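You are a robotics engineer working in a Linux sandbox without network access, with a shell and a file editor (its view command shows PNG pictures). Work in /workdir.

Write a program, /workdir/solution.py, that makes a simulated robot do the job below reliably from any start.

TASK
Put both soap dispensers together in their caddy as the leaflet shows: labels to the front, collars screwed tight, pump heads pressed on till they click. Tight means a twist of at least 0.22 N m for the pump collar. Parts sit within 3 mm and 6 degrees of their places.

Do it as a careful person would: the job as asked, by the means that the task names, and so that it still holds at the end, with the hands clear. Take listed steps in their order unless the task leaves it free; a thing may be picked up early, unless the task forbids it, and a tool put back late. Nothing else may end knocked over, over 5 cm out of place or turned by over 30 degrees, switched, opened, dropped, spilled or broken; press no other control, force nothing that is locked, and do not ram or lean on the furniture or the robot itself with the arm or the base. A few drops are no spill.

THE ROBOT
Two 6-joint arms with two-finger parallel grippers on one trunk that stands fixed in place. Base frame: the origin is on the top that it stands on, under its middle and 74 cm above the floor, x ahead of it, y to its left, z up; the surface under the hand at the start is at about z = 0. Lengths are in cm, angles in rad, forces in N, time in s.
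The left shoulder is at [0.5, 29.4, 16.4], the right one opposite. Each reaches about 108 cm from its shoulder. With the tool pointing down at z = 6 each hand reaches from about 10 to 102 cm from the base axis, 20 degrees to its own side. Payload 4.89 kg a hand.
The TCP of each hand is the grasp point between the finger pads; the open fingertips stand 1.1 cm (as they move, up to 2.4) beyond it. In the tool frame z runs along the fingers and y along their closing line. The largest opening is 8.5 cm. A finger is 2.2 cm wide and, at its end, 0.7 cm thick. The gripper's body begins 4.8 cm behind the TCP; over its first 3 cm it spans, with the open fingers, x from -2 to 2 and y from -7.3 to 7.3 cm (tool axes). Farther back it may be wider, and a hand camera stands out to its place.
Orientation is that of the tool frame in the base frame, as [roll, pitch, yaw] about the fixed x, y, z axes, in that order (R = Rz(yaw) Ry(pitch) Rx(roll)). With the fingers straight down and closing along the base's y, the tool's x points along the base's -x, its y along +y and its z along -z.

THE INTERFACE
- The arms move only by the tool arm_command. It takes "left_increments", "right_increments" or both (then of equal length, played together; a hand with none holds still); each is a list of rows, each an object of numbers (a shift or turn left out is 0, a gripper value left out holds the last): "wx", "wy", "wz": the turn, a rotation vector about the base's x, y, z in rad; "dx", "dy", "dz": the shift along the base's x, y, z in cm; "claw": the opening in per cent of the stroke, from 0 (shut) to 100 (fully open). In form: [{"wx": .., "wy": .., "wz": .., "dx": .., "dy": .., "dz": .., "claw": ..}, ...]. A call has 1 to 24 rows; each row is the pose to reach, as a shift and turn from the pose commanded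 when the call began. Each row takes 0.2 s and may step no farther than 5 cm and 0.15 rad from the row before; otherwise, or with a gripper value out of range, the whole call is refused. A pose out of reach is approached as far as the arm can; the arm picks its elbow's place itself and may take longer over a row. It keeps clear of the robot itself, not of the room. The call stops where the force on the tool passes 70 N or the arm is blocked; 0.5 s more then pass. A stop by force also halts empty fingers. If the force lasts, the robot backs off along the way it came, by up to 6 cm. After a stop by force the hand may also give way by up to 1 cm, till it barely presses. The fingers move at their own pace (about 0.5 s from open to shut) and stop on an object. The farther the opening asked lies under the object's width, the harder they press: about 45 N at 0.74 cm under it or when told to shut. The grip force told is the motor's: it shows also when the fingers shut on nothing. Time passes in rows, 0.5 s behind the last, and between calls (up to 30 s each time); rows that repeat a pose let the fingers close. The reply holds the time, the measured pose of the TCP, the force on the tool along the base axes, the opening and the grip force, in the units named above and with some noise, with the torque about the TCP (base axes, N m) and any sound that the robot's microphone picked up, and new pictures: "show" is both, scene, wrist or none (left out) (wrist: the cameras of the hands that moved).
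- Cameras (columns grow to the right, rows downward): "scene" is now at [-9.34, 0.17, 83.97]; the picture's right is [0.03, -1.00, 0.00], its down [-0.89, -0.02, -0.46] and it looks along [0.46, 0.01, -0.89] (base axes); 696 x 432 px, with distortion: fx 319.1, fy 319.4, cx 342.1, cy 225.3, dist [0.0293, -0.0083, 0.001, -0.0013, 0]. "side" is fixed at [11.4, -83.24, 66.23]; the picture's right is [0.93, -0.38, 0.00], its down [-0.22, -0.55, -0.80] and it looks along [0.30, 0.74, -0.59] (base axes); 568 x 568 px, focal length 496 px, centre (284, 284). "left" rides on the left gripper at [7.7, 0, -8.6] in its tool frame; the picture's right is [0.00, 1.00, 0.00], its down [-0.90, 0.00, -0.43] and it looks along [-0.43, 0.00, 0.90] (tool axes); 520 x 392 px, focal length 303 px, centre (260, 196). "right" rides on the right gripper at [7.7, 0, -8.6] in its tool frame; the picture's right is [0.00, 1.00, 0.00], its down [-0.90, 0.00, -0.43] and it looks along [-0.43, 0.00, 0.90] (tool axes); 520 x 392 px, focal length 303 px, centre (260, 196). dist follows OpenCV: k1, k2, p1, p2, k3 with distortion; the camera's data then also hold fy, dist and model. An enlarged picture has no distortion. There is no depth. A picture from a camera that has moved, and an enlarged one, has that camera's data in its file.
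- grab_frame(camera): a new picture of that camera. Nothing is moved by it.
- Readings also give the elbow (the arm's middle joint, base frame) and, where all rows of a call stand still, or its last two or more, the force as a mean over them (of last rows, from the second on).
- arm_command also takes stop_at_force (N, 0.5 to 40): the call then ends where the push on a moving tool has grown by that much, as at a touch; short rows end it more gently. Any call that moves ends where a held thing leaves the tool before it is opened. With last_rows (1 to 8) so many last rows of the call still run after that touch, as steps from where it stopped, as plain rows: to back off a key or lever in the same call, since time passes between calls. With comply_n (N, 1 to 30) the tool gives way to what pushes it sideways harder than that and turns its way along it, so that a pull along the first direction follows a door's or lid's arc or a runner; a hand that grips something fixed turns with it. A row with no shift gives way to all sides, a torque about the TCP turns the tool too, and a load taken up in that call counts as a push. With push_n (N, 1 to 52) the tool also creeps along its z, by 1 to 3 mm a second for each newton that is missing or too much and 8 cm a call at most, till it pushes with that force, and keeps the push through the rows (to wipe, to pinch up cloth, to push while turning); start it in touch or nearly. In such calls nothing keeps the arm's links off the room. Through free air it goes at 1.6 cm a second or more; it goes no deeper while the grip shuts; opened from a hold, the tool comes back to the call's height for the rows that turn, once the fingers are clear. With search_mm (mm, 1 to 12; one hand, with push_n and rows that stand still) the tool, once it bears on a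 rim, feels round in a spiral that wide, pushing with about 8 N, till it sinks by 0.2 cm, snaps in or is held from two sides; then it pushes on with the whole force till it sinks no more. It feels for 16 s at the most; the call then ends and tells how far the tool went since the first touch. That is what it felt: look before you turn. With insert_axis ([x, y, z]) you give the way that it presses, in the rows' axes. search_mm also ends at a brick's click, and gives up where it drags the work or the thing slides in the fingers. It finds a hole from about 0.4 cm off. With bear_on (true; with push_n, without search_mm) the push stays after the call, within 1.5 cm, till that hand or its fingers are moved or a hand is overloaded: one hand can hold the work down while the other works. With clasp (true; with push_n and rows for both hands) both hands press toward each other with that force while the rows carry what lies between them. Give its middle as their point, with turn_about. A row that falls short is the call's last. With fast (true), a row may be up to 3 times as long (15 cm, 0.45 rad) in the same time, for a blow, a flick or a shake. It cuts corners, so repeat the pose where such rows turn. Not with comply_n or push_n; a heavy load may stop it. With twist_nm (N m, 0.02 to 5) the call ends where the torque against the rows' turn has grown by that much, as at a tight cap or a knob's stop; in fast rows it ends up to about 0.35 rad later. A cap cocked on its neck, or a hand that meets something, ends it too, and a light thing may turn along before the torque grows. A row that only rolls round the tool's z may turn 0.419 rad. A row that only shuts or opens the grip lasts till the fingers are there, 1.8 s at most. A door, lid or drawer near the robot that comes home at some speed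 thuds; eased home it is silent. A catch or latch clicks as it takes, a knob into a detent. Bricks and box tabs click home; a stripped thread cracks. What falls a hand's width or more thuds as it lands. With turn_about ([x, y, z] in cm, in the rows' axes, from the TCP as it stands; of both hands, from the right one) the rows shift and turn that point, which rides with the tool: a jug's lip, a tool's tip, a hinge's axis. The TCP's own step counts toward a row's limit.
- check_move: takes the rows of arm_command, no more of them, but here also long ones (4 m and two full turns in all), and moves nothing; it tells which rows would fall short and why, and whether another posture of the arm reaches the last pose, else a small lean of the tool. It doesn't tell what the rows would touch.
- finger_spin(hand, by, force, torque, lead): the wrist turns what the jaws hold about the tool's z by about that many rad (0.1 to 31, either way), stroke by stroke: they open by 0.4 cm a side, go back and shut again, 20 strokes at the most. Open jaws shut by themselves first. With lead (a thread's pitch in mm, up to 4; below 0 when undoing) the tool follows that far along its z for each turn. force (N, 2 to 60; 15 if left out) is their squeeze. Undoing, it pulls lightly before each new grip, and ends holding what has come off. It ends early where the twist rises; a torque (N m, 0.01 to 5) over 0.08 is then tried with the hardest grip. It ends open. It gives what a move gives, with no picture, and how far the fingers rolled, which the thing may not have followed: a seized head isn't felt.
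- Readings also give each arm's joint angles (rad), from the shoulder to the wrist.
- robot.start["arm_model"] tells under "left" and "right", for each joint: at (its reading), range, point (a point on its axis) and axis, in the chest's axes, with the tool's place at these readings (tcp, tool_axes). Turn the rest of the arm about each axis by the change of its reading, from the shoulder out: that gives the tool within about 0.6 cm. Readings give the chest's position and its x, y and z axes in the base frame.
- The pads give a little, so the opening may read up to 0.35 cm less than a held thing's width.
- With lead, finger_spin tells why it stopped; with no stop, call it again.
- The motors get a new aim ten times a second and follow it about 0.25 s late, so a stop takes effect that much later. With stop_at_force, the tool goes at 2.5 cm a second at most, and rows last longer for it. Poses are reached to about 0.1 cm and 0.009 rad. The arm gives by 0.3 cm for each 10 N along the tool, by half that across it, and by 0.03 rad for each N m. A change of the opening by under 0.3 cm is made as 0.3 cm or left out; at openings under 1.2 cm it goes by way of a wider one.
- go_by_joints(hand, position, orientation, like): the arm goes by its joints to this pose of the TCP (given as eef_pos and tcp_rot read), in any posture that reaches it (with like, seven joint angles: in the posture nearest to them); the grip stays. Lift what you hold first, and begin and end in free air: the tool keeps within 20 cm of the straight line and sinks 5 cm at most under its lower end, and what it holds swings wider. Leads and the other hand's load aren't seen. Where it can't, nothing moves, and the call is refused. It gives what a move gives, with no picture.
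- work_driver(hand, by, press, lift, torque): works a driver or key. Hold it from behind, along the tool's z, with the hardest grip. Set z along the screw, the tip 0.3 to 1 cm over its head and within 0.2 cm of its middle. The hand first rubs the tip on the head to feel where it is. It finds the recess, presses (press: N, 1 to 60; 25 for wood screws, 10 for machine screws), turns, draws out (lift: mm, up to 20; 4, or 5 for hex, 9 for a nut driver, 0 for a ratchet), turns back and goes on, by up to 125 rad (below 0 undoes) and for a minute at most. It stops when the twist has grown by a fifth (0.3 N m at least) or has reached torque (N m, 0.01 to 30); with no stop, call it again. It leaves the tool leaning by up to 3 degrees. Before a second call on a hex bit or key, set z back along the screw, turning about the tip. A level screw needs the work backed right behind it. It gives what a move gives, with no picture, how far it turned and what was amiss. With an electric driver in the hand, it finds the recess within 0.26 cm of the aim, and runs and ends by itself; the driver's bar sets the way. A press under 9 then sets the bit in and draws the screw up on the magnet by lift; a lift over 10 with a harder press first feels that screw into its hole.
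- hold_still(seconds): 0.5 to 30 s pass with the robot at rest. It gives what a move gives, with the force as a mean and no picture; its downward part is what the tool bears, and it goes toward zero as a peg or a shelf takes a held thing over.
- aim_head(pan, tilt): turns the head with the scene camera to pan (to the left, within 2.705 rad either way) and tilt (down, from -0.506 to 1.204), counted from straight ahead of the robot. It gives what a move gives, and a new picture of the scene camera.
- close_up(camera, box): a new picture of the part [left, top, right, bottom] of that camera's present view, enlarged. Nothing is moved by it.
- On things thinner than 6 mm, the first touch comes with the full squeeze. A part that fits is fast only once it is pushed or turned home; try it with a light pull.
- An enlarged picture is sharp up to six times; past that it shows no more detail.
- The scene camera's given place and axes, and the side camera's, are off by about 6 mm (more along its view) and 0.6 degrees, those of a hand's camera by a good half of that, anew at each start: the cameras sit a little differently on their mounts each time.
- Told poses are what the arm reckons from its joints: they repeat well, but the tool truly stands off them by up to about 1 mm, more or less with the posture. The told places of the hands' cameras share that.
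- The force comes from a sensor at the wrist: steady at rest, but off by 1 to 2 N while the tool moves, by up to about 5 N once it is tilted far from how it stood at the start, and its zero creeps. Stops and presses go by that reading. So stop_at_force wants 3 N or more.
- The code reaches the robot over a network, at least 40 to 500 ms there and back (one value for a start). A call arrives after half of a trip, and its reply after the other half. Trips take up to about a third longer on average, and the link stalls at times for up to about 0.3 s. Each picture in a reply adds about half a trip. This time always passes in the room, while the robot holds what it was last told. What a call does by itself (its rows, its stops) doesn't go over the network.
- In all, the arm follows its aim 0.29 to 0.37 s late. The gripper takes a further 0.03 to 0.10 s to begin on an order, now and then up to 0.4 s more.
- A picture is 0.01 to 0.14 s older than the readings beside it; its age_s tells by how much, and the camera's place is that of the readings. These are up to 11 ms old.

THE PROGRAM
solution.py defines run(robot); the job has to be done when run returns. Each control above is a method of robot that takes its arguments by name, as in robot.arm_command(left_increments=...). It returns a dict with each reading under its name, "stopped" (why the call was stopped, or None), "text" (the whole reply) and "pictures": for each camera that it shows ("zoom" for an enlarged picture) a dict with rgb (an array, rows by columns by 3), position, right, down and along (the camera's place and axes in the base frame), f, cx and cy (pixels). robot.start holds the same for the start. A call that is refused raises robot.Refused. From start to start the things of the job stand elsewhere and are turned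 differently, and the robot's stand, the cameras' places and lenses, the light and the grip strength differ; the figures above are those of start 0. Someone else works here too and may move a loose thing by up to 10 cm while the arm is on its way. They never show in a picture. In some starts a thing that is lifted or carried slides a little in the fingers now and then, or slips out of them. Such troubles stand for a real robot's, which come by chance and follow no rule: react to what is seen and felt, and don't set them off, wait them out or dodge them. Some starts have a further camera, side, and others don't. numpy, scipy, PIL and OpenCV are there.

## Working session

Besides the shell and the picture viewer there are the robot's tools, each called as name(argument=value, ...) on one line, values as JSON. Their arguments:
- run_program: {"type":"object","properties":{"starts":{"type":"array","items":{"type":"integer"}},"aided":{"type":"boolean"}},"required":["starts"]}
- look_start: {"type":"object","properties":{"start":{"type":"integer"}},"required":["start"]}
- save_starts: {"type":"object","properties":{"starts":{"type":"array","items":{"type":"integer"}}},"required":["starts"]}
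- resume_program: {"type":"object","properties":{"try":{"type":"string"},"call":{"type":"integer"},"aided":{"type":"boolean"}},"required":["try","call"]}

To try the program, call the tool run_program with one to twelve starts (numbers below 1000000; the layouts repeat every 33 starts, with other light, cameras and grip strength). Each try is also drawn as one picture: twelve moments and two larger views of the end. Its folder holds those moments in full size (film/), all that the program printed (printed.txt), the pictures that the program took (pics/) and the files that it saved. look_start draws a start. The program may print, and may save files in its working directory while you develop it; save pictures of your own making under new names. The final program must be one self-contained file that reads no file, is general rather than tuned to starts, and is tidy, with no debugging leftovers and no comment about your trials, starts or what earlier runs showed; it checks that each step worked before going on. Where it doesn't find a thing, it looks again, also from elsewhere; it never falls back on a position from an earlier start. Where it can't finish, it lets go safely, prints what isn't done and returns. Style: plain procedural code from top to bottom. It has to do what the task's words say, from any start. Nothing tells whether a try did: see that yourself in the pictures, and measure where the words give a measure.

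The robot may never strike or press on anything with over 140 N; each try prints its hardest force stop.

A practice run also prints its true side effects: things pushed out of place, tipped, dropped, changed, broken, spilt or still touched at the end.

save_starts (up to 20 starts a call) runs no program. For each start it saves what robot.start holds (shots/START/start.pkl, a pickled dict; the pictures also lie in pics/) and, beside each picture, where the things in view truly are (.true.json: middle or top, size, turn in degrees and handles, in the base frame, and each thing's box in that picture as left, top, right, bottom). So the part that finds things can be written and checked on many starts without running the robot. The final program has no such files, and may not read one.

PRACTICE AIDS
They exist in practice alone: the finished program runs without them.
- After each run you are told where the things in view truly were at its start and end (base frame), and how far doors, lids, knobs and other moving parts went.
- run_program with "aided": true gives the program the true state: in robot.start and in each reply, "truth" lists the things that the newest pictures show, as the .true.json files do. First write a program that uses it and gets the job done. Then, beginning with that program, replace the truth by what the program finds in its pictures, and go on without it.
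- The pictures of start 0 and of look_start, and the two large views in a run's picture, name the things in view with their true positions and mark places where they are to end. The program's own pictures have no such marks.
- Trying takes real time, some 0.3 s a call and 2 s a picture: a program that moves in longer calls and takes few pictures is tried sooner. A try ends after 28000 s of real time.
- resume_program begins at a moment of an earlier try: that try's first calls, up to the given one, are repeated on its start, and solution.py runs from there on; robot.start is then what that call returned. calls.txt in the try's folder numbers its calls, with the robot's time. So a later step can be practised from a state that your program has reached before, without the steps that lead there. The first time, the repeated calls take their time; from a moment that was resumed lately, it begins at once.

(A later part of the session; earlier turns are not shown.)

View /workdir/v/a.png

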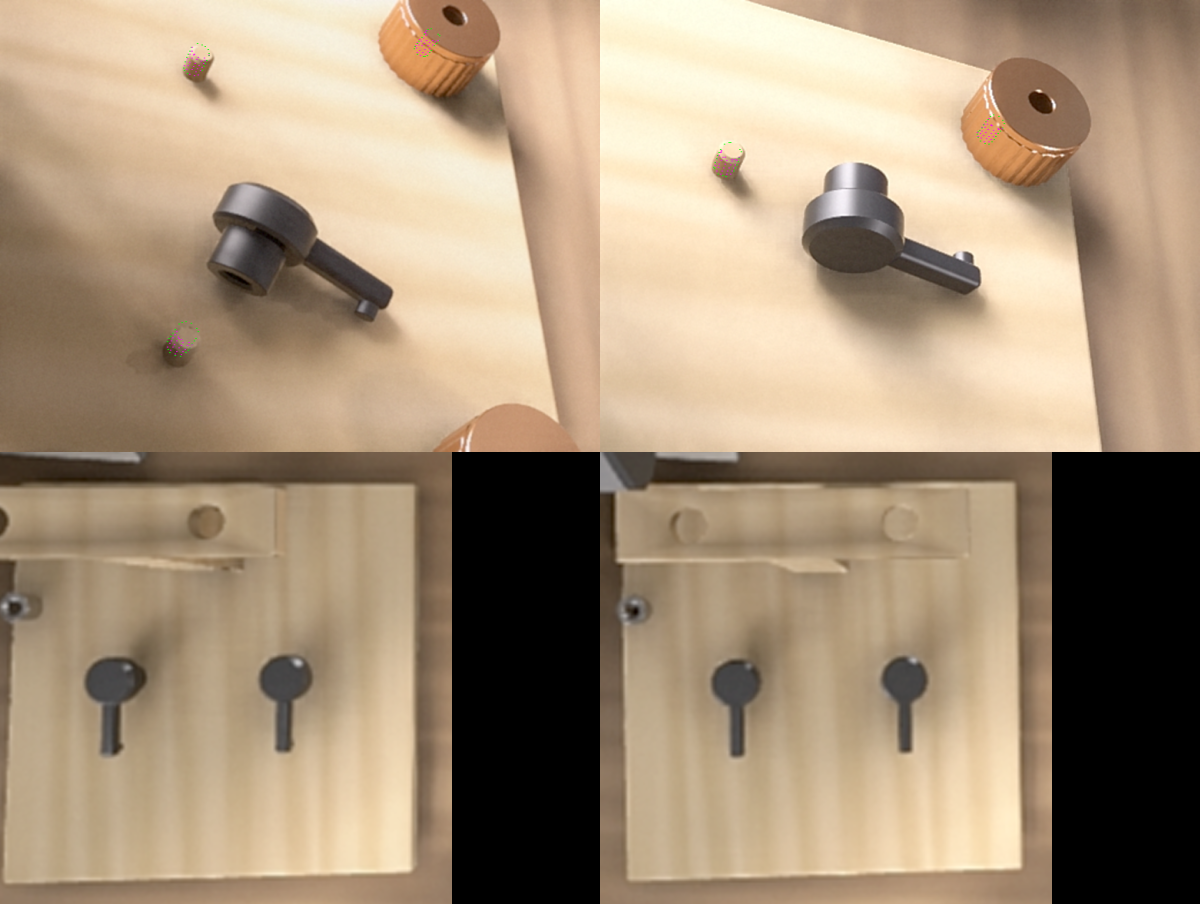

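```bash
cd /workdir && ls && wc -l src/*.py && cat mk.sh && cat ed.py && cat src/a_geometry.py
```

```text
__pycache__
base.py
cv1.py
dev.py
e1.py
e2.py
e3.py
e4.py
e5.py
e6.py
e7.py
e8.py
e9.py
ed.py
ev.sh
gv.py
kall.sh
kin.py
kst.py
kwhy.py
mk.sh
o1.txt
o2.txt
pics
probe_fit.py
probe_load.py
probe_tail.py
runs
sb.sh
sh.py
sheet.py
shots
solution.py
src
src_old
start0
sv.py
t_bot.py
t_cal.py
t_dim.py
t_dimb.py
t_fin.py
t_fix.py
t_grip.py
t_head.py
t_ins.py
t_ins2.py
t_res.py
t_ring.py
t_slide.py
t_small.py
t_sp.py
t_sv.py
t_x.py
tab.py
tab2.py
v
  282 src/a_geometry.py
  228 src/b_vision.py
  188 src/c_find.py
  227 src/d_arms.py
  141 src/e_moves.py
  118 src/f_survey.py
  232 src/g_handle.py
  269 src/h_steps.py
  181 src/z_dev.py
 1866 total
#!/bin/bash
# [UNTIL=step] mk.sh [final | resume-pickle]
cd /workdir
if [ "$1" = final ]; then cat src/[a-y]_*.py > solution.py
else cat src/[a-z]_*.py > solution.py; [ -n "$1" ] && sed -i "s#^RESUME = None#RESUME = '/workdir/$1'#" solution.py
  [ -n "$SCENE" ] && sed -i "s#^SCENE = None#SCENE = '$SCENE'#" solution.py
  [ -n "$UNTIL" ] && sed -i "s#^UNTIL = None#UNTIL = '$UNTIL'#" solution.py; fi
python -m py_compile solution.py && wc -l solution.py
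def sub(f,a,b,n=1):
    s=open(f).read(); assert s.count(a)>=1,(f,a); assert n==0 or s.count(a)==n,(f,a,s.count(a)); open(f,'w').write(s.replace(a,b))
def func(f,name,new):
    """replace a whole top-level function"""
    import re
    s=open(f).read(); m=re.search(r'^def '+name+r'\(.*?(?=\n\n\n|\n*\Z)',s,re.S|re.M); assert m,(f,name)
    open(f,'w').write(s[:m.start()]+new.strip('\n')+s[m.end():])
A,B,C,Dd,Ee,F,G,H,Zz=['/workdir/src/'+x for x in ('a_geometry.py','b_vision.py','c_find.py','d_arms.py','e_moves.py','f_survey.py','g_handle.py','h_steps.py','z_dev.py')]
import collections
import functools
import itertools
from types import SimpleNamespace

import cv2
import numpy as np
from scipy.spatial import ConvexHull
from scipy.spatial.transform import Rotation

HANDS = ('left', 'right')
X, Y, Z = np.eye(3)
S = SimpleNamespace()                   # the robot, its last reply and all that is known of the bench


# ---------------------------------------------------------------- frames

def unit(v):
    v = np.asarray(v, float)
    return v / (np.sqrt((v * v).sum(-1, keepdims=True)) + 1e-12)


def frame(place=(0, 0, 0), turn=(0, 0, 0)):
    T = np.eye(4)
    T[:3, :3] = cv2.Rodrigues(np.asarray(turn, float))[0]
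    T[:3, 3] = place
    return T


def frame_from_axes(place, axes):
    return frame(place, Rotation.from_matrix(np.transpose(axes)).as_rotvec())


def turned(axis, degrees):
    return frame(turn=axis * np.radians(degrees))


def turn_of(T):
    return Rotation.from_matrix(T[:3, :3]).as_rotvec()


def inverse(T):
    back = T.copy()
    back[:3, :3] = T[:3, :3].T
    back[:3, 3] = -T[:3, 3] @ T[:3, :3]
    return back


def apply(T, points):
    return np.asarray(points, float) @ T[:3, :3].T + T[:3, 3]


def nudged(T, shift, turn, pivot):
    """T turned about the pivot and then shifted, all in the outer frame."""
    return frame(pivot + shift, turn) @ frame(-pivot) @ T


def angle_between(a, b):
    return np.degrees(np.arccos(np.clip(unit(a) @ unit(b), -1, 1)))


def gap_between(A, B):
    return np.linalg.norm(A[:3, 3] - B[:3, 3])


def is_near(A, B, shift, turn):
    return gap_between(A, B) < shift and np.linalg.norm(turn_of(A @ inverse(B))) < turn


def yaw_of(T):
    return np.degrees(np.arctan2(T[1, 0], T[0, 0]))


def aligning(a, b):
    """The shortest turn that takes the direction a to b."""
    return unit(np.cross(a, b)) * np.radians(angle_between(a, b))


def spread(reach, step):
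    return np.linspace(-reach, reach, 2 * int(round(reach / step)) + 1)


def grid(*axes):
    return np.stack(np.meshgrid(*axes, indexing='ij'), -1).reshape(-1, len(axes)).astype(float)


# ---------------------------------------------------------------- shapes
# A shape is a set of convex solids. Its z is its upright axis, its x its front, its origin under its foot.

GREY, DARK, WHITE, SHADE = (0, -1.8, -1.8), (-0.5, -1.0, -1.0), (0.4, -1.5, -1.5), (-1, 0, 0)
AMBER, GREEN, PALE, BLACK, NEUTRAL = (0, 4, 0), (0, -1.6, 0), (2, 0, 0), (-2, 0, 0), (0, 0, 0)


def ring(z, radius, half_x=0, half_y=0, sides=40):
    """A circle, or with half_x and half_y a rectangle of those half sizes with corners of that radius."""
    a = (np.arange(sides) + 0.5) * 2 * np.pi / sides
    core = np.maximum([half_x - radius, half_y - radius], 0)
    round_part = np.c_[np.cos(a), np.sin(a)]
    return np.c_[np.sign(round_part) * core + radius * round_part, np.full(sides, z)]


def lathe(*profile, sides=40):
    return np.vstack([ring(*step, sides=sides) for step in profile])


def oblong(z, half_x, half_y, x=0, y=0):
    return np.array([(x + i * half_x, y + j * half_y, z) for i, j in ((1, 1), (-1, 1), (-1, -1), (1, -1))])


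def bore_lines(height, radius, chamfer):
    """The rims of a chamfered hole along z, as seen from above and from below."""
    inner = [ring(z, radius) for z in (chamfer, height - chamfer)]
    return ([(path, Z) for path in (ring(height, radius + chamfer), *inner)]
            + [(path, -Z) for path in (ring(0, radius + chamfer), *inner)])


def planes_of(points):
    return np.unique(ConvexHull(points).equations.round(5), axis=0)


def edges_of(points, bend):
    """Rows of start, end, the normals of both faces and whether the edge shows from any side."""
    hull = ConvexHull(points)
    normals = hull.equations[:, :3]
    rows = []
    for i, k in itertools.product(range(len(normals)), range(3)):
        j = hull.neighbors[i, k]
        if i < j and normals[i] @ normals[j] < 0.99999:
            a, b = hull.points[np.delete(hull.simplices[i], k)]
            rows.append(np.r_[a, b, normals[i], normals[j], angle_between(normals[i], normals[j]) > bend])
    return rows


def make_shape(solids, lines=(), plain=(), bore=0, bend=25, tint=NEUTRAL, tint_aloft=NEUTRAL, spacing=0.15, faint_below=-1):
    """lines: (closed path, normal of its face). plain: solids whose edges aren't looked for. bore: radius of a hole along z.
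    tint: weights of log brightness, log red/green and log green/blue that tell the thing from wood; of several, any will do.
    tint_aloft: the same for a thing in the hand or on a bottle. faint_below: edges under this height hardly show against wood."""
    rows = [row for points in solids for row in edges_of(points, bend)]
    rows += [np.r_[a, b, normal, normal, 1] for path, normal in lines for a, b in zip(path, np.roll(path, 1, 0))]
    samples = []
    for row in rows:
        span = row[3:6] - row[:3]
        count = max(1, int(round(np.linalg.norm(span) / spacing)))
        samples += [np.r_[row[:3] + span * (i + 0.5) / count, unit(span), row[6:], np.linalg.norm(span) / count]
                    for i in range(count)]
    samples = np.reshape(samples, (-1, 14))
    side_a, side_b = (np.c_[normals, -(normals * samples[:, :3]).sum(1)] for normals in (samples[:, 6:9], samples[:, 9:12]))
    solids = [np.asarray(points, float) for points in (*solids, *plain)]
    corners = np.vstack(solids)
    bulk = max(solids, key=lambda points: ConvexHull(points).volume)
    middle, core = ((points.min(0) + points.max(0)) / 2 for points in (corners, bulk))
    return SimpleNamespace(solids=solids, planes=[planes_of(points) for points in solids], corners=corners, middle=middle, core=core,
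                           radius=np.linalg.norm(corners - middle, axis=1).max(), height=corners[:, 2].max(), bore=bore,
                           point=samples[:, :3], tangent=samples[:, 3:6], side_a=side_a, side_b=side_b,
                           sharp=samples[:, 12] > 0, length=samples[:, 13], clear=samples[:, 2] > faint_below,
                           tint=np.array(tint, 'f4', ndmin=2).T, tint_aloft=np.array(tint_aloft, 'f4', ndmin=2).T)


POCKETS = {'amber bottle': -4.6, 'green bottle': 4.6}
CADDY_FLOOR, CADDY_TOP, BOARD_TOP = 0.8, 3.6, 1.0
RACK_PLACES = [(-7.5, -4.5, 1.4), (-7.5, 4.5, 1.4)]
BOTTLE = [np.vstack([lathe((0, 0.8, 2.68, 2.68), (9.18, 0.8, 2.68, 2.68), (9.39, 0.7, 2.51, 2.51), sides=16), ring(9.6, 1.4, sides=16)]),
          lathe((9.4, 1.4), (11.3, 1.4))]
STEM = [lathe((10.14, 0.385), (13.29, 0.385), (13.4, 0.285), sides=24)]
NOZZLE = lathe((1, 0.12, 0.29, 0.39), (3.94, 0.12, 0.29, 0.39), sides=12)[:, ::-1] + 1.65 * Z
MOUTH = [(ring(11.3, 1.4), Z), (ring(11.3, 1.1), Z)]
SHAPES = {
    'caddy': make_shape([], [(oblong(CADDY_TOP, 4.4, 9), Z)] + [(oblong(CADDY_TOP, 2.78, 2.78, y=y), Z) for y in POCKETS.values()],
                        [grid((-4.4, 4.4), (-9, 9), (0, CADDY_TOP))], spacing=0.4),
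    'bottle board': make_shape([grid((-10, 10), (-10, 10), (0, BOARD_TOP))], tint=PALE, spacing=1),
    'pump board': make_shape([grid((-11, 11), (-11, 11), (0, BOARD_TOP)), grid((-8.95, -6.05), (-7.1, 7.1), (10.6, 11.4))],
                             plain=[grid((-8.5, -6.5), (-1.5, 1.5), (BOARD_TOP, 10.6))], tint=PALE, spacing=1),
    'leaflet': make_shape([[(x - back, y, z) for x, z in ((9.65, 0), (-3.8, 26.5)) for y in (-21, 21) for back in (0, 0.4)]],
                          plain=[[(x, y, z) for x, z in ((9.2, 0), (-9.65, 0), (-4.2, 26.2)) for y in (-21, 21)]], tint=GREY, spacing=1.5),
    'basket': make_shape([lathe((0, 3.5, 15, 10.5), (6.5, 4, 16, 11.5), sides=16)], tint=(0.8, 0, 1.2), spacing=1.5),
    'amber bottle': make_shape(BOTTLE, MOUTH, bend=180, tint=AMBER, tint_aloft=AMBER, spacing=0.4),
    'green bottle': make_shape(BOTTLE, MOUTH, bend=180, tint=GREEN, tint_aloft=GREEN, spacing=0.4),
    'label': make_shape([grid((2.69, 2.7), (-1.75, 1.75), (4.25, 7.75))], tint=PALE, tint_aloft=PALE),
    'seal': make_shape([lathe((0.63, 1.39), (0.8, 1.39)), lathe((0, 1.05), (0.63, 1.05))],
                       bore_lines(0.8, 0.775, 0.07), bore=0.775, tint=GREY, tint_aloft=PALE),
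    'insert': make_shape([*STEM, lathe((10, 1.3), (10.14, 1.3)), lathe((6.3, 0.33), (6.97, 0.75), (10, 0.75), sides=24),
                          lathe((0, 0.265), (6.3, 0.265), sides=16)], tint=WHITE, faint_below=6.3),
    'stem': make_shape(STEM, spacing=0.1),
    'collar': make_shape([lathe((0, 1.75), (2, 1.74))], [(ring(2, 0.425), Z), (ring(0, 1.45), -Z)], tint=AMBER),
    'sleeve': make_shape([lathe((0, 0.717), (0.04, 0.757), (1.16, 0.757), (1.2, 0.717))],
                         bore_lines(1.2, 0.42, 0.09), bore=0.42, tint=(GREY, SHADE), spacing=0.1),
    'head': make_shape([lathe((1.2, 1.3), (2, 1.3), (2.2, 1.1)), lathe((0, 0.8), (1.2, 0.8)), NOZZLE,
                        lathe((1.12, 0.22), (1.4, 0.22), sides=12) + 3.55 * X], bend=180, tint=DARK, tint_aloft=BLACK),
    'arm base': make_shape([], plain=[lathe((0, 7.6), (2, 7.6), sides=16), lathe((0, 6.1), (22.5, 6.1), sides=16)]),
    'mast': make_shape([], plain=[grid((-11, 9), (-5.3, 5.3), (0, 13)), np.r_[ring(10, 3, sides=8), ring(80, 3, sides=8) - 12.5 * X],
                                  grid((-22, -1), (-11, 11), (72, 95))]),
    'walls': make_shape([], plain=[grid((-99, 99), (90, 130), (0, 150)), grid((38, 80), (-99, 130), (0, 150)),
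                                   [(x, y, z) for x, z in ((17, 74), (17, 150), (40, 150), (40, 62)) for y in (-99, 130)]]),
    'unknown': make_shape([], plain=[grid((14, 70), (-15, 70), (0, 15)), grid((50, 70), (-40, 45), (0, 27))]),
}


def fingertip(gap):
    """How far the fingertips stand beyond the TCP at that opening."""
    return np.sqrt(5.71 ** 2 - (gap / 2 - 0.49) ** 2) - 3.25


@functools.lru_cache(None)
def gripper_shape(gap):
    """The fingers and the palm in the tool frame, as far as the hand camera can see them. A narrow gap is too dark to see into."""
    tip, y = fingertip(gap), gap / 2
    finger = [grid((-1.1, 1.1), (y if gap > 1 else 0, y + 0.7), (tip - 3.75, tip)),
              grid((-0.8, 0.8), (y + 0.7, y + 1.35), (tip - 3.75, tip - 0.5)),
              np.array([(x, *p) for x in (-1.8, 1.8) for p in ((y + 0.2, tip - 3.6), (y + 3.1, tip - 4.2), (7, -8), (1, -8))])]
    return make_shape([], plain=finger + [points * (1, -1, 1) for points in finger] + [grid((-2, 2), (-3, 3), (-10, -4.8))])


def make_thing(kind, pose):
    return SimpleNamespace(kind=kind, shape=SHAPES[kind], pose=pose, score=0.0, tried=[], clicked=False)


def middle_of(thing):
    return apply(thing.pose, thing.shape.middle)


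def core_of(thing):
    """The middle of the thing's bulkiest solid."""
    return apply(thing.pose, thing.shape.core)


def lowest_of(thing):
    return apply(thing.pose, thing.shape.corners)[:, 2].min()


def is_aloft(shape, pose):
    return apply(pose, shape.corners)[:, 2].min() > 2.0


def tilt_of(pose):
    return angle_between(pose[:3, 2], Z)


def planes_in(things):
    """The planes of all the things' solids in the outer frame, solid by solid."""
    return [planes @ back for thing in things for back in [inverse(thing.pose)] for planes in thing.shape.planes]


def screened(points, eye, solids, grown=-0.03):
    """For each point and each solid, grown by so much: whether the solid hides the point from the eye."""
    if not solids:
        return np.zeros((len(points), 0), bool)
    planes, firsts = np.vstack(solids), np.cumsum([0] + [len(planes) for planes in solids[:-1]])
    start = planes[:, :3] @ points.T + (planes[:, 3:] - grown)
    slope = planes[:, :3] @ (eye - points).T + 1e-9
    crossing = -start / slope
    enters = np.maximum.reduceat(np.where(slope < 0, crossing, 0), firsts)
    leaves = np.minimum.reduceat(np.where(slope > 0, crossing, 1), firsts)
    return (np.maximum(enters, 0) < np.minimum(leaves, 1)).T


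def self_screened(points, eye, shape):
    hidden = screened(points, eye, shape.planes).any(1)
    if shape.bore:
        mouth = shape.height - 0.1 if eye[2] > 0 else 0.1
        leaving = points + (eye - points) * ((mouth - points[:, 2:]) / (eye[2] - points[:, 2:])).clip(0, 1)
        hidden &= np.maximum(np.hypot(*points.T[:2]), np.hypot(*leaving.T[:2])) > shape.bore + 0.02
    return hidden


def outline(shape, pose, eye, screens, count, faint=False):
    """Up to that many points on the edges that the eye sees past the screens, in the shape's frame.
    With them their directions, outward normals (0 off the silhouette), the length per point and the share that is seen."""
    local_eye = apply(inverse(pose), eye)
    a, b = (side[:, :3] @ local_eye + side[:, 3] > 0 for side in (shape.side_a, shape.side_b))
    seen = np.flatnonzero(np.where(shape.sharp, a | b, a != b) & (shape.clear | faint))
    run = np.cumsum(shape.length[seen])
    if not len(seen):
        return SimpleNamespace(point=np.zeros((0, 3)))
    seen = seen[np.searchsorted(run, (np.arange(count) + 0.5) / count * run[-1])]
    points, ray = shape.point[seen], unit(local_eye - shape.point[seen])
    outward = unit(np.cross(shape.tangent[seen], ray))
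    outward *= np.sign((outward * (shape.side_a[seen] + shape.side_b[seen])[:, :3]).sum(1))[:, None]
    hidden, inner = self_screened(np.r_[points, points + 0.15 * outward - ray * 2 * shape.radius], local_eye, shape).reshape(2, -1)
    outward[(a == b)[seen] | inner] = 0
    free = ~hidden & ~screened(apply(pose, points), eye, screens).any(1)
    return SimpleNamespace(point=points[free], tangent=shape.tangent[seen][free], outward=outward[free], length=run[-1] / count,
                           share=free.sum() / max(1, (~hidden).sum()))
```

```bash
cd /workdir && cat src/b_vision.py src/c_find.py
```

```text
# ---------------------------------------------------------------- pictures

def camera_pose(picture):
    return frame_from_axes(picture['position'], [picture['right'], picture['down'], picture['along']])


def make_view(hand, picture, gap):
    """A picture with its colour and edge maps. Edges are kept as doubled-angle vectors."""
    smooth = cv2.GaussianBlur(picture['rgb'].astype('f4'), (0, 0), 1.0)
    level = cv2.GaussianBlur(smooth, (0, 0), 4) + 10
    gx, gy = (cv2.Sobel(smooth, -1, *order, scale=1 / 8) / level for order in ((1, 0), (0, 1)))
    edges = np.dstack([(gx * gx - gy * gy).sum(2), (2 * gx * gy).sum(2)])
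    r, g, b = np.moveaxis(np.log(smooth + 6), 2, 0)
    told = camera_pose(picture)
    fingers = SimpleNamespace(shape=gripper_shape(round(gap, 1)), pose=told @ inverse(S.mount[hand]))
    return SimpleNamespace(hand=hand, told=told, f=picture['f'], centre=np.array([picture['cx'], picture['cy']]) - 0.5,
                           size=np.array(smooth.shape[1::-1]), colour=np.dstack([(r + g + b) / 3, r - g, g - b]), edges=edges,
                           fingers=fingers, maps={})


def eye_pose(view):
    return view.told @ S.correction[view.hand]


def project(view, points):
    local = apply(inverse(eye_pose(view)), points)
    return local[..., :2] / np.maximum(local[..., 2:], 0.1) * view.f + view.centre


def pixels_per_cm(view, point):
    return view.f / max(apply(inverse(eye_pose(view)), point)[2], 1.0)


def in_picture(view, pixels, border=3):
    inside = (pixels > border) & (pixels < view.size - 1 - border)
    return inside[..., 0] & inside[..., 1]


def sample(image, pixels):
    """The image's values at a two-dimensional array of pixels."""
    return cv2.remap(image, np.ascontiguousarray(pixels, 'f4'), None, cv2.INTER_LINEAR, borderMode=cv2.BORDER_REPLICATE)


def saturated(power):
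    return power / (power + 0.04 ** 2)


def across(edges, normals):
    """How strongly the sampled edge vectors run across the normals."""
    x, y = normals[..., 0], normals[..., 1]
    return edges[..., 0] * (x * x - y * y) + edges[..., 1] * 2 * x * y


def blurred_edges(view, blur):
    """Edges thinned to lines, then spread so that a clear one gives about 1 within the blur (pixels)."""
    if 'thin' not in view.maps:
        power = np.linalg.norm(view.edges, axis=2)
        angle = np.arctan2(view.edges[..., 1], view.edges[..., 0]) / 2
        here, step = np.dstack(np.meshgrid(*map(np.arange, view.size))), np.dstack([np.cos(angle), np.sin(angle)])
        crest = (power >= sample(power, here + step)) & (power > sample(power, here - step))
        view.maps['thin'] = view.edges * (crest * saturated(power) / (power + 1e-12))[..., None]
    blur = 1.3 ** round(np.log(max(blur, 0.8)) / np.log(1.3))
    if blur not in view.maps:
        view.maps[blur] = cv2.GaussianBlur(view.maps['thin'], (0, 0), blur) * np.float32(2.5 * blur)
    return view.maps[blur]


def cover(view, things, margin=4):
    """A mask that is 0 where the fingers or the things are in the picture and 1 elsewhere."""
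    mask = np.ones(view.size[::-1], 'f4')
    for thing in (view.fingers, *things):
        for points in thing.shape.solids:
            corners = project(view, apply(thing.pose, points)).clip(-9000, 9000).astype('i4')
            cv2.fillConvexPoly(mask, cv2.convexHull(corners), 0)
    mask[[0, -1]] = mask[:, [0, -1]] = 0
    return cv2.erode(mask, np.ones((2 * margin + 1,) * 2, 'u1'))


# ---------------------------------------------------------------- matching shapes to pictures

def sights(middle, radius, views, others):
    """The views that take in a ball at that place, each with the solids that may hide some of it."""
    found, solids = [], planes_in(others)
    for view in views:
        if in_picture(view, project(view, middle), -radius * pixels_per_cm(view, middle)):
            around = solids + planes_in([view.fingers])
            near = screened(middle[None], eye_pose(view)[:3, 3], around, radius)[0]
            found.append((view, list(itertools.compress(around, near))))
    return found


def support(shape, pose, shifts, view, edge, blur):
    """For each shift of the pose and each point of the edge: its pixel, and how well edges and colour bear it out (up to 1)."""
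    back = inverse(eye_pose(view))
    to_eye = back @ pose
    local = (apply(to_eye, edge.point) + (shifts @ back[:3, :3].T)[:, None]).astype('f4')
    rays = local[..., :2] / np.maximum(local[..., 2:], 1)
    pixels = rays * np.float32(view.f) + view.centre.astype('f4')
    along = (edge.tangent @ to_eye[:3, :3].T).astype('f4')
    normals = (along[:, :2] - rays * along[:, 2:])[..., ::-1] * np.float32([1, -1])
    scale = pixels_per_cm(view, apply(pose, shape.middle))
    value = (across(sample(blurred_edges(view, blur * scale), pixels), normals) / (normals ** 2).sum(2)).clip(0, 1)
    rim, tint = edge.outward.any(1), shape.tint_aloft if is_aloft(shape, pose) else shape.tint
    if tint.any() and rim.any():
        out = (edge.outward[rim] @ to_eye[:3, :3].T).astype('f4')
        out = (out[:, :2] - rays[:, rim] * out[:, 2:]) * np.float32(max(1.5, (blur + 0.03 * shape.radius) * scale))
        contrast = (sample(view.colour, pixels[:, rim] - out) - sample(view.colour, pixels[:, rim] + out)) @ tint
        value[:, rim] = (value[:, rim] + contrast.max(2).clip(-1, 1)) / 2
    return pixels, value


def rate(shape, pose, shifts, seen_in, blur, strict=False):
    """How well the shape shows in the sights, for each shift of the pose: 0 (not) to 1.
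    strict: the weaker half of the silhouette counts as much as all the rest."""
    total, weight, most = np.zeros(len(shifts)), np.zeros(len(shifts)), 0
    for view, screens in seen_in:
        edge = outline(shape, pose, eye_pose(view)[:3, 3], screens, 72, is_aloft(shape, pose))
        if len(edge.point) > 3:
            pixels, value = support(shape, pose, shifts, view, edge, blur)
            inside, scale = in_picture(view, pixels), pixels_per_cm(view, apply(pose, shape.middle))
            rim = np.sort(value[0, inside[0] & edge.outward.any(1)])
            if strict and len(rim) > 3:
                value = (value + rim[:len(rim) // 2].mean()) / 2
            total += (value * inside).mean(1) * edge.share * scale
            weight += inside.mean(1) * edge.share * scale
            most = max(most, scale)
    return total / (weight + 0.25 * most + 1e-9)


def likeliest(shape, poses, shifts, seen_in, blur):
    """The best rating among all the poses with all the shifts, and the pose that has it."""
    scores = np.array([rate(shape, pose, shifts, seen_in, blur) for pose in poses])
    which, shift = np.unravel_index(scores.argmax(), scores.shape)
    return scores.max(), frame(shifts[shift]) @ poses[which]


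def score_of(thing, seen_in):
    return rate(thing.shape, thing.pose, np.zeros((1, 3)), seen_in, 0.03, strict=True)[0]


def outlines(thing, seen_in):
    edges = [(view, outline(thing.shape, thing.pose, eye_pose(view)[:3, 3], screens, 130, faint=True)) for view, screens in seen_in]
    return [(view, edge) for view, edge in edges if len(edge.point) > 3]


def measure(thing, view, edge, reach):
    """For each edge point: the point, the gradient of its pixel offset by its place, the offset to the nearest edge, a weight."""
    pose = eye_pose(view)
    to_eye = inverse(pose) @ thing.pose
    local, along = apply(to_eye, edge.point), edge.tangent @ to_eye[:3, :3].T
    depth = np.maximum(local[:, 2:], 1)
    rays, scale = local[:, :2] / depth, view.f / depth
    pixels, along = rays * view.f + view.centre, (along[:, :2] - rays * along[:, 2:]) * scale
    span = edge.length * np.hypot(*along.T) * in_picture(view, pixels)
    along = unit(along)
    normals = along[:, ::-1] * (1, -1)
    sigma = max(1.2, reach * scale.mean())
    steps = spread(2.5 * sigma + 1.5, 1)
    line = (pixels[:, None] + steps[:, None] * normals[:, None]).astype('f4')
    edges = sum(sample(view.edges, line + (k * along[:, None]).astype('f4')) for k in (-1.5, 0, 1.5)) / 3
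    strength = np.sqrt(np.maximum(across(edges, normals[:, None]), 0))
    before, at, after = strength[:, :-2], strength[:, 1:-1], strength[:, 2:]
    merit = ((at >= before) & (at > after)) * saturated(at ** 2) * np.exp(-0.5 * (steps[1:-1] / sigma) ** 2)
    best = np.arange(len(local)), merit.argmax(1)
    before, at, after = before[best], at[best], after[best]
    offsets = steps[1:-1][best[1]] + ((after - before) / (2 * np.maximum(2 * at - before - after, 1e-9))).clip(-1, 1) * (steps[1] - steps[0])
    slopes = (np.c_[normals, -(normals * rays).sum(1)] * scale) @ pose[:3, :3].T
    return apply(thing.pose, edge.point), slopes, offsets, merit[best] * span / (span.sum() / 40 + 6) / sigma ** 2


def fit(thing, seen_in, give, reach, axes=np.eye(3)):
    """Moves the thing onto its edges. give: how far it may shift (cm) and turn (rad) along each of the axes."""
    prior, moved = np.diag(1 / np.square(give)), np.zeros(6)
    for steps in ((1, 0.7, 0.5), (0.35, 0.25, 0.15), (0.08, 0, 0)):
        edges = outlines(thing, seen_in)
        for step in steps:
            pivot = middle_of(thing)
            normal, pull = prior.copy(), -prior @ moved
            for view, edge in edges:
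                points, slopes, offsets, weights = measure(thing, view, edge, step * reach)
                J = np.hstack([slopes @ axes, np.cross(points - pivot, slopes) @ axes])
                normal += J.T * weights @ J
                pull += J.T * weights @ offsets
            change = np.linalg.solve(normal, pull)
            moved += change
            thing.pose = nudged(thing.pose, axes @ change[:3], axes @ change[3:], pivot)
    thing.score = score_of(thing, seen_in)
    return thing.score


def refit(thing, seen_in, spans, give, axes=np.eye(3), poses=None):
    """Looks for the fitted thing, or for any of the poses, up to so many cm off along each of the axes,
    and for a head's nozzle to either side. Moves the thing if it shows clearly better there."""
    step = min(0.25, 0.12 * thing.shape.radius)
    poses = poses or [thing.pose @ turned(Z, spin) for spin in (spread(24, 3) if thing.kind == 'head' else [0])]
    shifts = grid(*[spread(span, step) for span in spans]) @ axes.T
    rival = make_thing(thing.kind, likeliest(thing.shape, poses, shifts, seen_in, 0.5 * step)[1])
    if fit(rival, seen_in, give, step, axes) > thing.score + 0.06:
        thing.pose, thing.score = rival.pose, rival.score
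    return thing.score


def fit_mount(hand, caddy, seen_in):
    """Finds how the camera sits on the hand, together with the caddy's place, from views at several wrist angles."""
    caddy.score = 0
    refit(caddy, seen_in[:1], (2, 2, 0), (1, 1, 0.003, 0.0005, 0.0005, 0.1))
    shifts = grid(spread(1.6, 0.2), spread(1.6, 0.2), [0])
    offsets = shifts @ eye_pose(seen_in[0][0])[:3, :3]
    best = np.argmax(sum(rate(caddy.shape, caddy.pose, shifts - offsets @ eye_pose(sight[0])[:3, :3].T, [sight], 0.15) for sight in seen_in))
    caddy.pose, S.correction[hand] = frame(shifts[best]) @ caddy.pose, S.correction[hand] @ frame(offsets[best])
    prior = np.diag(1 / np.square([1, 1, 0.02, 0.001, 0.001, 0.1] + [0.4, 0.4, 0.6] + [0.005] * 3))
    moved = np.zeros(12)
    for step in np.r_[0.3 * 0.75 ** np.arange(9), 0, 0, 0]:
        pivot = middle_of(caddy)
        normal, pull = prior.copy(), -prior @ moved
        for view, edge in outlines(caddy, seen_in):
            points, slopes, offsets, weights = measure(caddy, view, edge, step)
            R, eye = eye_pose(view)[:3, :3], eye_pose(view)[:3, 3]
            J = np.hstack([slopes, np.cross(points - pivot, slopes), -slopes @ R, -np.cross(points - eye, slopes) @ R])
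            normal += J.T * weights @ J
            pull += J.T * weights @ offsets
        change = np.linalg.solve(normal, pull)
        moved += change
        caddy.pose = nudged(caddy.pose, change[:3], change[3:6], pivot)
        S.correction[hand] = S.correction[hand] @ frame(change[6:9], change[9:])
    return [score_of(caddy, [sight]) for sight in seen_in]


# ---------------------------------------------------------------- finding things

FREE = (1, 1, 1, 0.3, 0.3, 0.3)
TIPPING = (1, 1, 0.003, 0.04, 0.04, 0.1)
LEVEL = (1, 1, 0.003, 0.0005, 0.0005, 0.3)
BOARDS = ('bottle board', 'pump board')
FIXTURES = {'caddy': ((18, 48), (-25, 35), 50), 'pump board': ((22, 48), (-42, 12), 20), 'bottle board': ((22, 48), (10, 56), 25),
            'leaflet': ((44, 70), (-20, 32), 20), 'basket': ((24, 48), (-70, -26), 12)}


def of_kind(*kinds):
    return [thing for thing in S.things if thing.kind in kinds]


def all_but(*things):
    return [other for other in S.things if not any(other is thing for thing in things)]


def sights_of(thing, views, reach=0.5):
    return sights(middle_of(thing), thing.shape.radius + reach, views, all_but(thing))


def depth_in(thing, points):
    """The points' distances from the thing, at the least; below 0 inside it."""
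    local = apply(inverse(thing.pose), points)
    return np.min([(local @ planes[:, :3].T + planes[:, 3]).max(1) for planes in thing.shape.planes], axis=0)


def ground_under(place):
    """The height of what a thing at that place would lie on."""
    for caddy, y in itertools.product(of_kind('caddy'), POCKETS.values()):
        if np.abs(apply(inverse(caddy.pose), place)[:2] - (0, y)).max() < 2.2:
            return CADDY_FLOOR
    for kinds, top in ((['caddy'], CADDY_TOP), (BOARDS, BOARD_TOP)):
        if any(depth_in(thing, [(*place[:2], top - 0.5)])[0] < 0 for thing in of_kind(*kinds)):
            return top
    return 0.0


def resting(shape, turn, place, ground, seen_in=()):
    """The pose with that turn and its lowest point on the ground. Its core is over the place, or in line with it as it is seen."""
    pose = turn.copy()
    pose[:3, 3] = 0
    pose[2, 3] = ground - apply(pose, shape.corners)[:, 2].min()
    ray, offset = sum([unit(eye_pose(view)[:3, 3] - place) for view, _ in seen_in], 0.01 * Z), place - apply(pose, shape.core)
    pose[:2, 3] = (offset - ray / ray[2] * offset[2])[:2]
    return pose


def find_fixture(kind, views, others):
    """Searches the bench for a piece of furniture that faces the robot."""
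    shape, (x_range, y_range, yaw_reach) = SHAPES[kind], FIXTURES[kind]
    centre = np.array([np.mean(x_range), np.mean(y_range), 0])
    places = grid(np.arange(*x_range), np.arange(*y_range), [0])
    for other in others:
        places = places[depth_in(other, places + 0.5 * Z) > np.abs(shape.corners[:, :2]).max(0).min() - 3]
    shifts = places - centre
    masks, found = [cover(view, []) for view in views], []
    for yaw in 180 + spread(yaw_reach, 70 / shape.radius):
        pose = frame(centre) @ turned(Z, yaw)
        edge = outline(shape, pose, centre + (-20, 0, 200), [], 60)
        total, weight = 0, 15
        for view, mask in zip(views, masks):
            pixels, value = support(shape, pose, shifts, view, edge, 0.6)
            shown = sample(mask, pixels)
            total, weight = total + (value * shown).sum(1), weight + shown.sum(1)
        found.append(((total / weight).max(), frame(shifts[(total / weight).argmax()]) @ pose))
    things = [make_thing(kind, pose) for _, pose in sorted(found, key=lambda entry: -entry[0])[:3]]
    return max(things, key=lambda thing: fit(thing, sights(middle_of(thing), shape.radius, views, others), LEVEL, 0.8))


def blobs(kind, views, count):
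    """The places where the kind's colour stands out most from its surroundings on nearly all sides."""
    shape, step = SHAPES[kind], 0.3
    xs, ys = np.arange(2, 72, step), np.arange(-62, 74, step)
    size, heights = (2.0, (2.7, 5.7)) if kind in POCKETS else (min(0.45 * shape.radius, 0.8), np.add((0.3, 1.3), 0.5 * min(shape.core[2], 2)))
    around = np.round(ring(0, 3.5 * size / step, sides=8)[:, :2]).astype(int)
    masks = [cover(view, [thing for thing in S.things if thing.kind not in (*BOARDS, 'walls')]) for view in views]
    found = []
    for z in heights:
        cells = grid(xs, ys, [z]).reshape(len(xs), len(ys), 3)
        total = weight = 0
        for view, mask in zip(views, masks):
            pixels = project(view, cells)
            seen = sample(mask, pixels)
            share = cv2.GaussianBlur(seen, (0, 0), size / step) + 1e-6
            value = cv2.GaussianBlur(sample(view.colour, pixels) * seen[..., None], (0, 0), size / step) @ shape.tint / share[..., None]
            known = np.where(share[..., None] > 0.3, value, -9)
            contrasts = np.sort([(value - np.roll(known, offset, (0, 1))).max(2) for offset in around], axis=0)
            share *= seen * (contrasts[3] < 5)
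            total, weight = total + share * contrasts[min(int(shape.radius / 1.4), 3)], weight + share
        response = total / (weight + 0.3)
        peaks = (response == cv2.dilate(response, np.ones((int(3 * size / step) | 1,) * 2))) & (response > 0.05)
        found += zip(response[peaks], cells[peaks])
    places = []
    for _, place in sorted(found, key=lambda entry: -entry[0]):
        if all(np.hypot(*(place - other)[:2]) > 2 * size for other in places):
            places.append(place)
    return places[:count]


def attitudes(kind, tilt):
    """Turns in which a thing of that kind may lie at that tilt."""
    if tilt in (0, 180):
        spins = range(0, 90, 15) if kind in POCKETS else range(0, 360, 15) if kind == 'head' else [0]
        return [turned(Z, spin) @ turned(Y, tilt) for spin in spins]
    rolls = (0, 45) if kind in POCKETS and tilt < 90 else (76, -76) if kind == 'head' and 45 < tilt else [0]
    headings = range(0, 360, 10 if kind == 'insert' else 30 if tilt < 50 and kind != 'head' else 18)
    return [turned(Z, heading) @ turned(Y, tilt) @ turned(Z, roll) for heading in headings for roll in rolls]


def is_sunk(thing, ground):
    """Whether some of the thing that lies on that ground would be inside a piece of furniture."""
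    furniture = [other for other in of_kind(*FIXTURES, 'arm base', 'mast') if (other.kind, ground) != ('caddy', CADDY_FLOOR)]
    return any(depth_in(other, apply(thing.pose, thing.shape.corners)).min() < -0.35 for other in furniture)


def settle(thing, seen_in, reach):
    """Fits the thing freely. A pose close to that in which it rests on the ground is the likelier, most of all if it lies flat."""
    fit(thing, seen_in, FREE, reach)
    if not seen_in or lowest_of(thing) > 5:
        return thing.score
    is_bottle, middle = thing.kind in POCKETS, core_of(thing)
    faces = (-Z, X, -X, Y, -Y) if is_bottle else (-Z, Z)
    down = min((thing.pose[:3, :3] @ face for face in faces), key=lambda normal: normal[2])
    is_flat = angle_between(down, -Z) < (6 if is_bottle else 25)
    turns = [(frame(turn=aligning(down, -Z)) @ thing.pose, LEVEL, 1.0)] * bool(is_flat)
    turns += [] if is_bottle else [(thing.pose, TIPPING, 0.7 if is_flat or thing.kind == 'sleeve' else 0.9)]
    is_hanging = thing.kind == 'insert' and is_flat
    places = middle + grid((-0.4, 0.4), (-0.4, 0.4), [0]) * (1 if is_flat else 1 + thing.shape.radius)
    grounds = (RACK_PLACES[0][2], 2.3) if is_hanging else set(map(ground_under, places))
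    thing.score *= 0.88 if is_bottle else 0.5
    for (turn, give, trust), ground in itertools.product(turns, grounds):
        rival = make_thing(thing.kind, resting(thing.shape, turn, middle, ground, seen_in))
        if abs(core_of(rival) - middle)[2] < 2 and trust * fit(rival, seen_in, give, 0.5 * reach) > thing.score:
            if is_hanging or not is_sunk(rival, ground):
                thing.pose, thing.score = rival.pose, trust * rival.score
    return thing.score


def identify(kind, place, views, tilts, reach, others, ground=None):
    """The thing of that kind near the place that suits the views best."""
    shape, ground = SHAPES[kind], ground or ground_under(place)
    step = min(0.7, 0.2 * shape.radius)
    shifts = grid(spread(reach, step), spread(reach, step), [0])
    seen_in = sights(np.r_[place[:2], ground + shape.middle[2]], shape.radius + reach, views, others)
    guesses = [likeliest(shape, [resting(shape, turn, place, ground, seen_in) for turn in attitudes(kind, tilt)], shifts, seen_in, step / 2)
               for tilt in tilts]
    best = max(score for score, _ in guesses)
    things = [make_thing(kind, pose) for score, pose in guesses if score >= best - 0.25 * abs(best)]
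    return max(things, key=lambda thing: settle(thing, seen_in, 0.7 * step))


TILTS = {'amber bottle': (0, 18, 40, 62, 90), 'green bottle': (0, 18, 40, 62, 90), 'seal': (0, 45, 135, 180),
         'collar': (0, 30, 90, 180), 'sleeve': (0, 90), 'head': (0, 18, 69, 90, 180), 'insert': (90,)}


def find_parts(kind, views, count):
    """What may be parts of that kind, the clearest first. Tipped poses are tried where upright ones don't make up the count."""
    reach = 3.0 if kind in POCKETS else 0.35 * SHAPES[kind].radius + 0.3
    racked = [make_thing(kind, board.pose @ frame(place)) for board in of_kind('pump board') for place in RACK_PLACES if kind == 'insert']
    racked = [insert for insert in racked if fit(insert, sights_of(insert, views), LEVEL, 0.2) > 0.14]
    if len(racked) >= count:
        return sorted(racked, key=lambda thing: -thing.score)
    places = blobs(kind, views, 2 if kind in POCKETS else 7)
    found = [identify(kind, place, views, TILTS[kind][:None if kind in POCKETS else 1], reach, S.things) for place in places]
    for i in np.argsort([-thing.score for thing in found]):
        if sum(thing.score > 0.3 for thing in found) < count and found[i].score < 0.3 and kind not in POCKETS:
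            found[i] = identify(kind, places[i], views, TILTS[kind], reach, S.things)
    return sorted(racked + found, key=lambda thing: -thing.score)


def label_signs(bottle, views):
    """For the bottle's front, left, back and right: above 0 where the label shows, below 0 where the side is seen bare, else 0."""
    signs = np.zeros(4)
    for side in range(4):
        label = make_thing('label', bottle.pose @ turned(Z, 90 * side))
        points = apply(label.pose, grid([2.7], spread(1.75, 0.9), 6 + spread(1.75, 0.9)))
        shifts = grid([0], spread(0.2, 0.1), spread(0.2, 0.1)) @ label.pose[:3, :3].T
        for view, screens in sights(middle_of(label), label.shape.radius, views, all_but(bottle)):
            eye = eye_pose(view)[:3, 3]
            slant = unit(eye - middle_of(label)) @ label.pose[:3, 0]
            shown = np.mean(in_picture(view, project(view, points)) & ~screened(points, eye, screens).any(1))
            if slant > 0.25 and shown > 0.6:
                score = rate(label.shape, label.pose, shifts, [(view, screens)], 0.05).max()
                signs[side] += (score - 0.33) * slant * pixels_per_cm(view, middle_of(label))
    return signs
```

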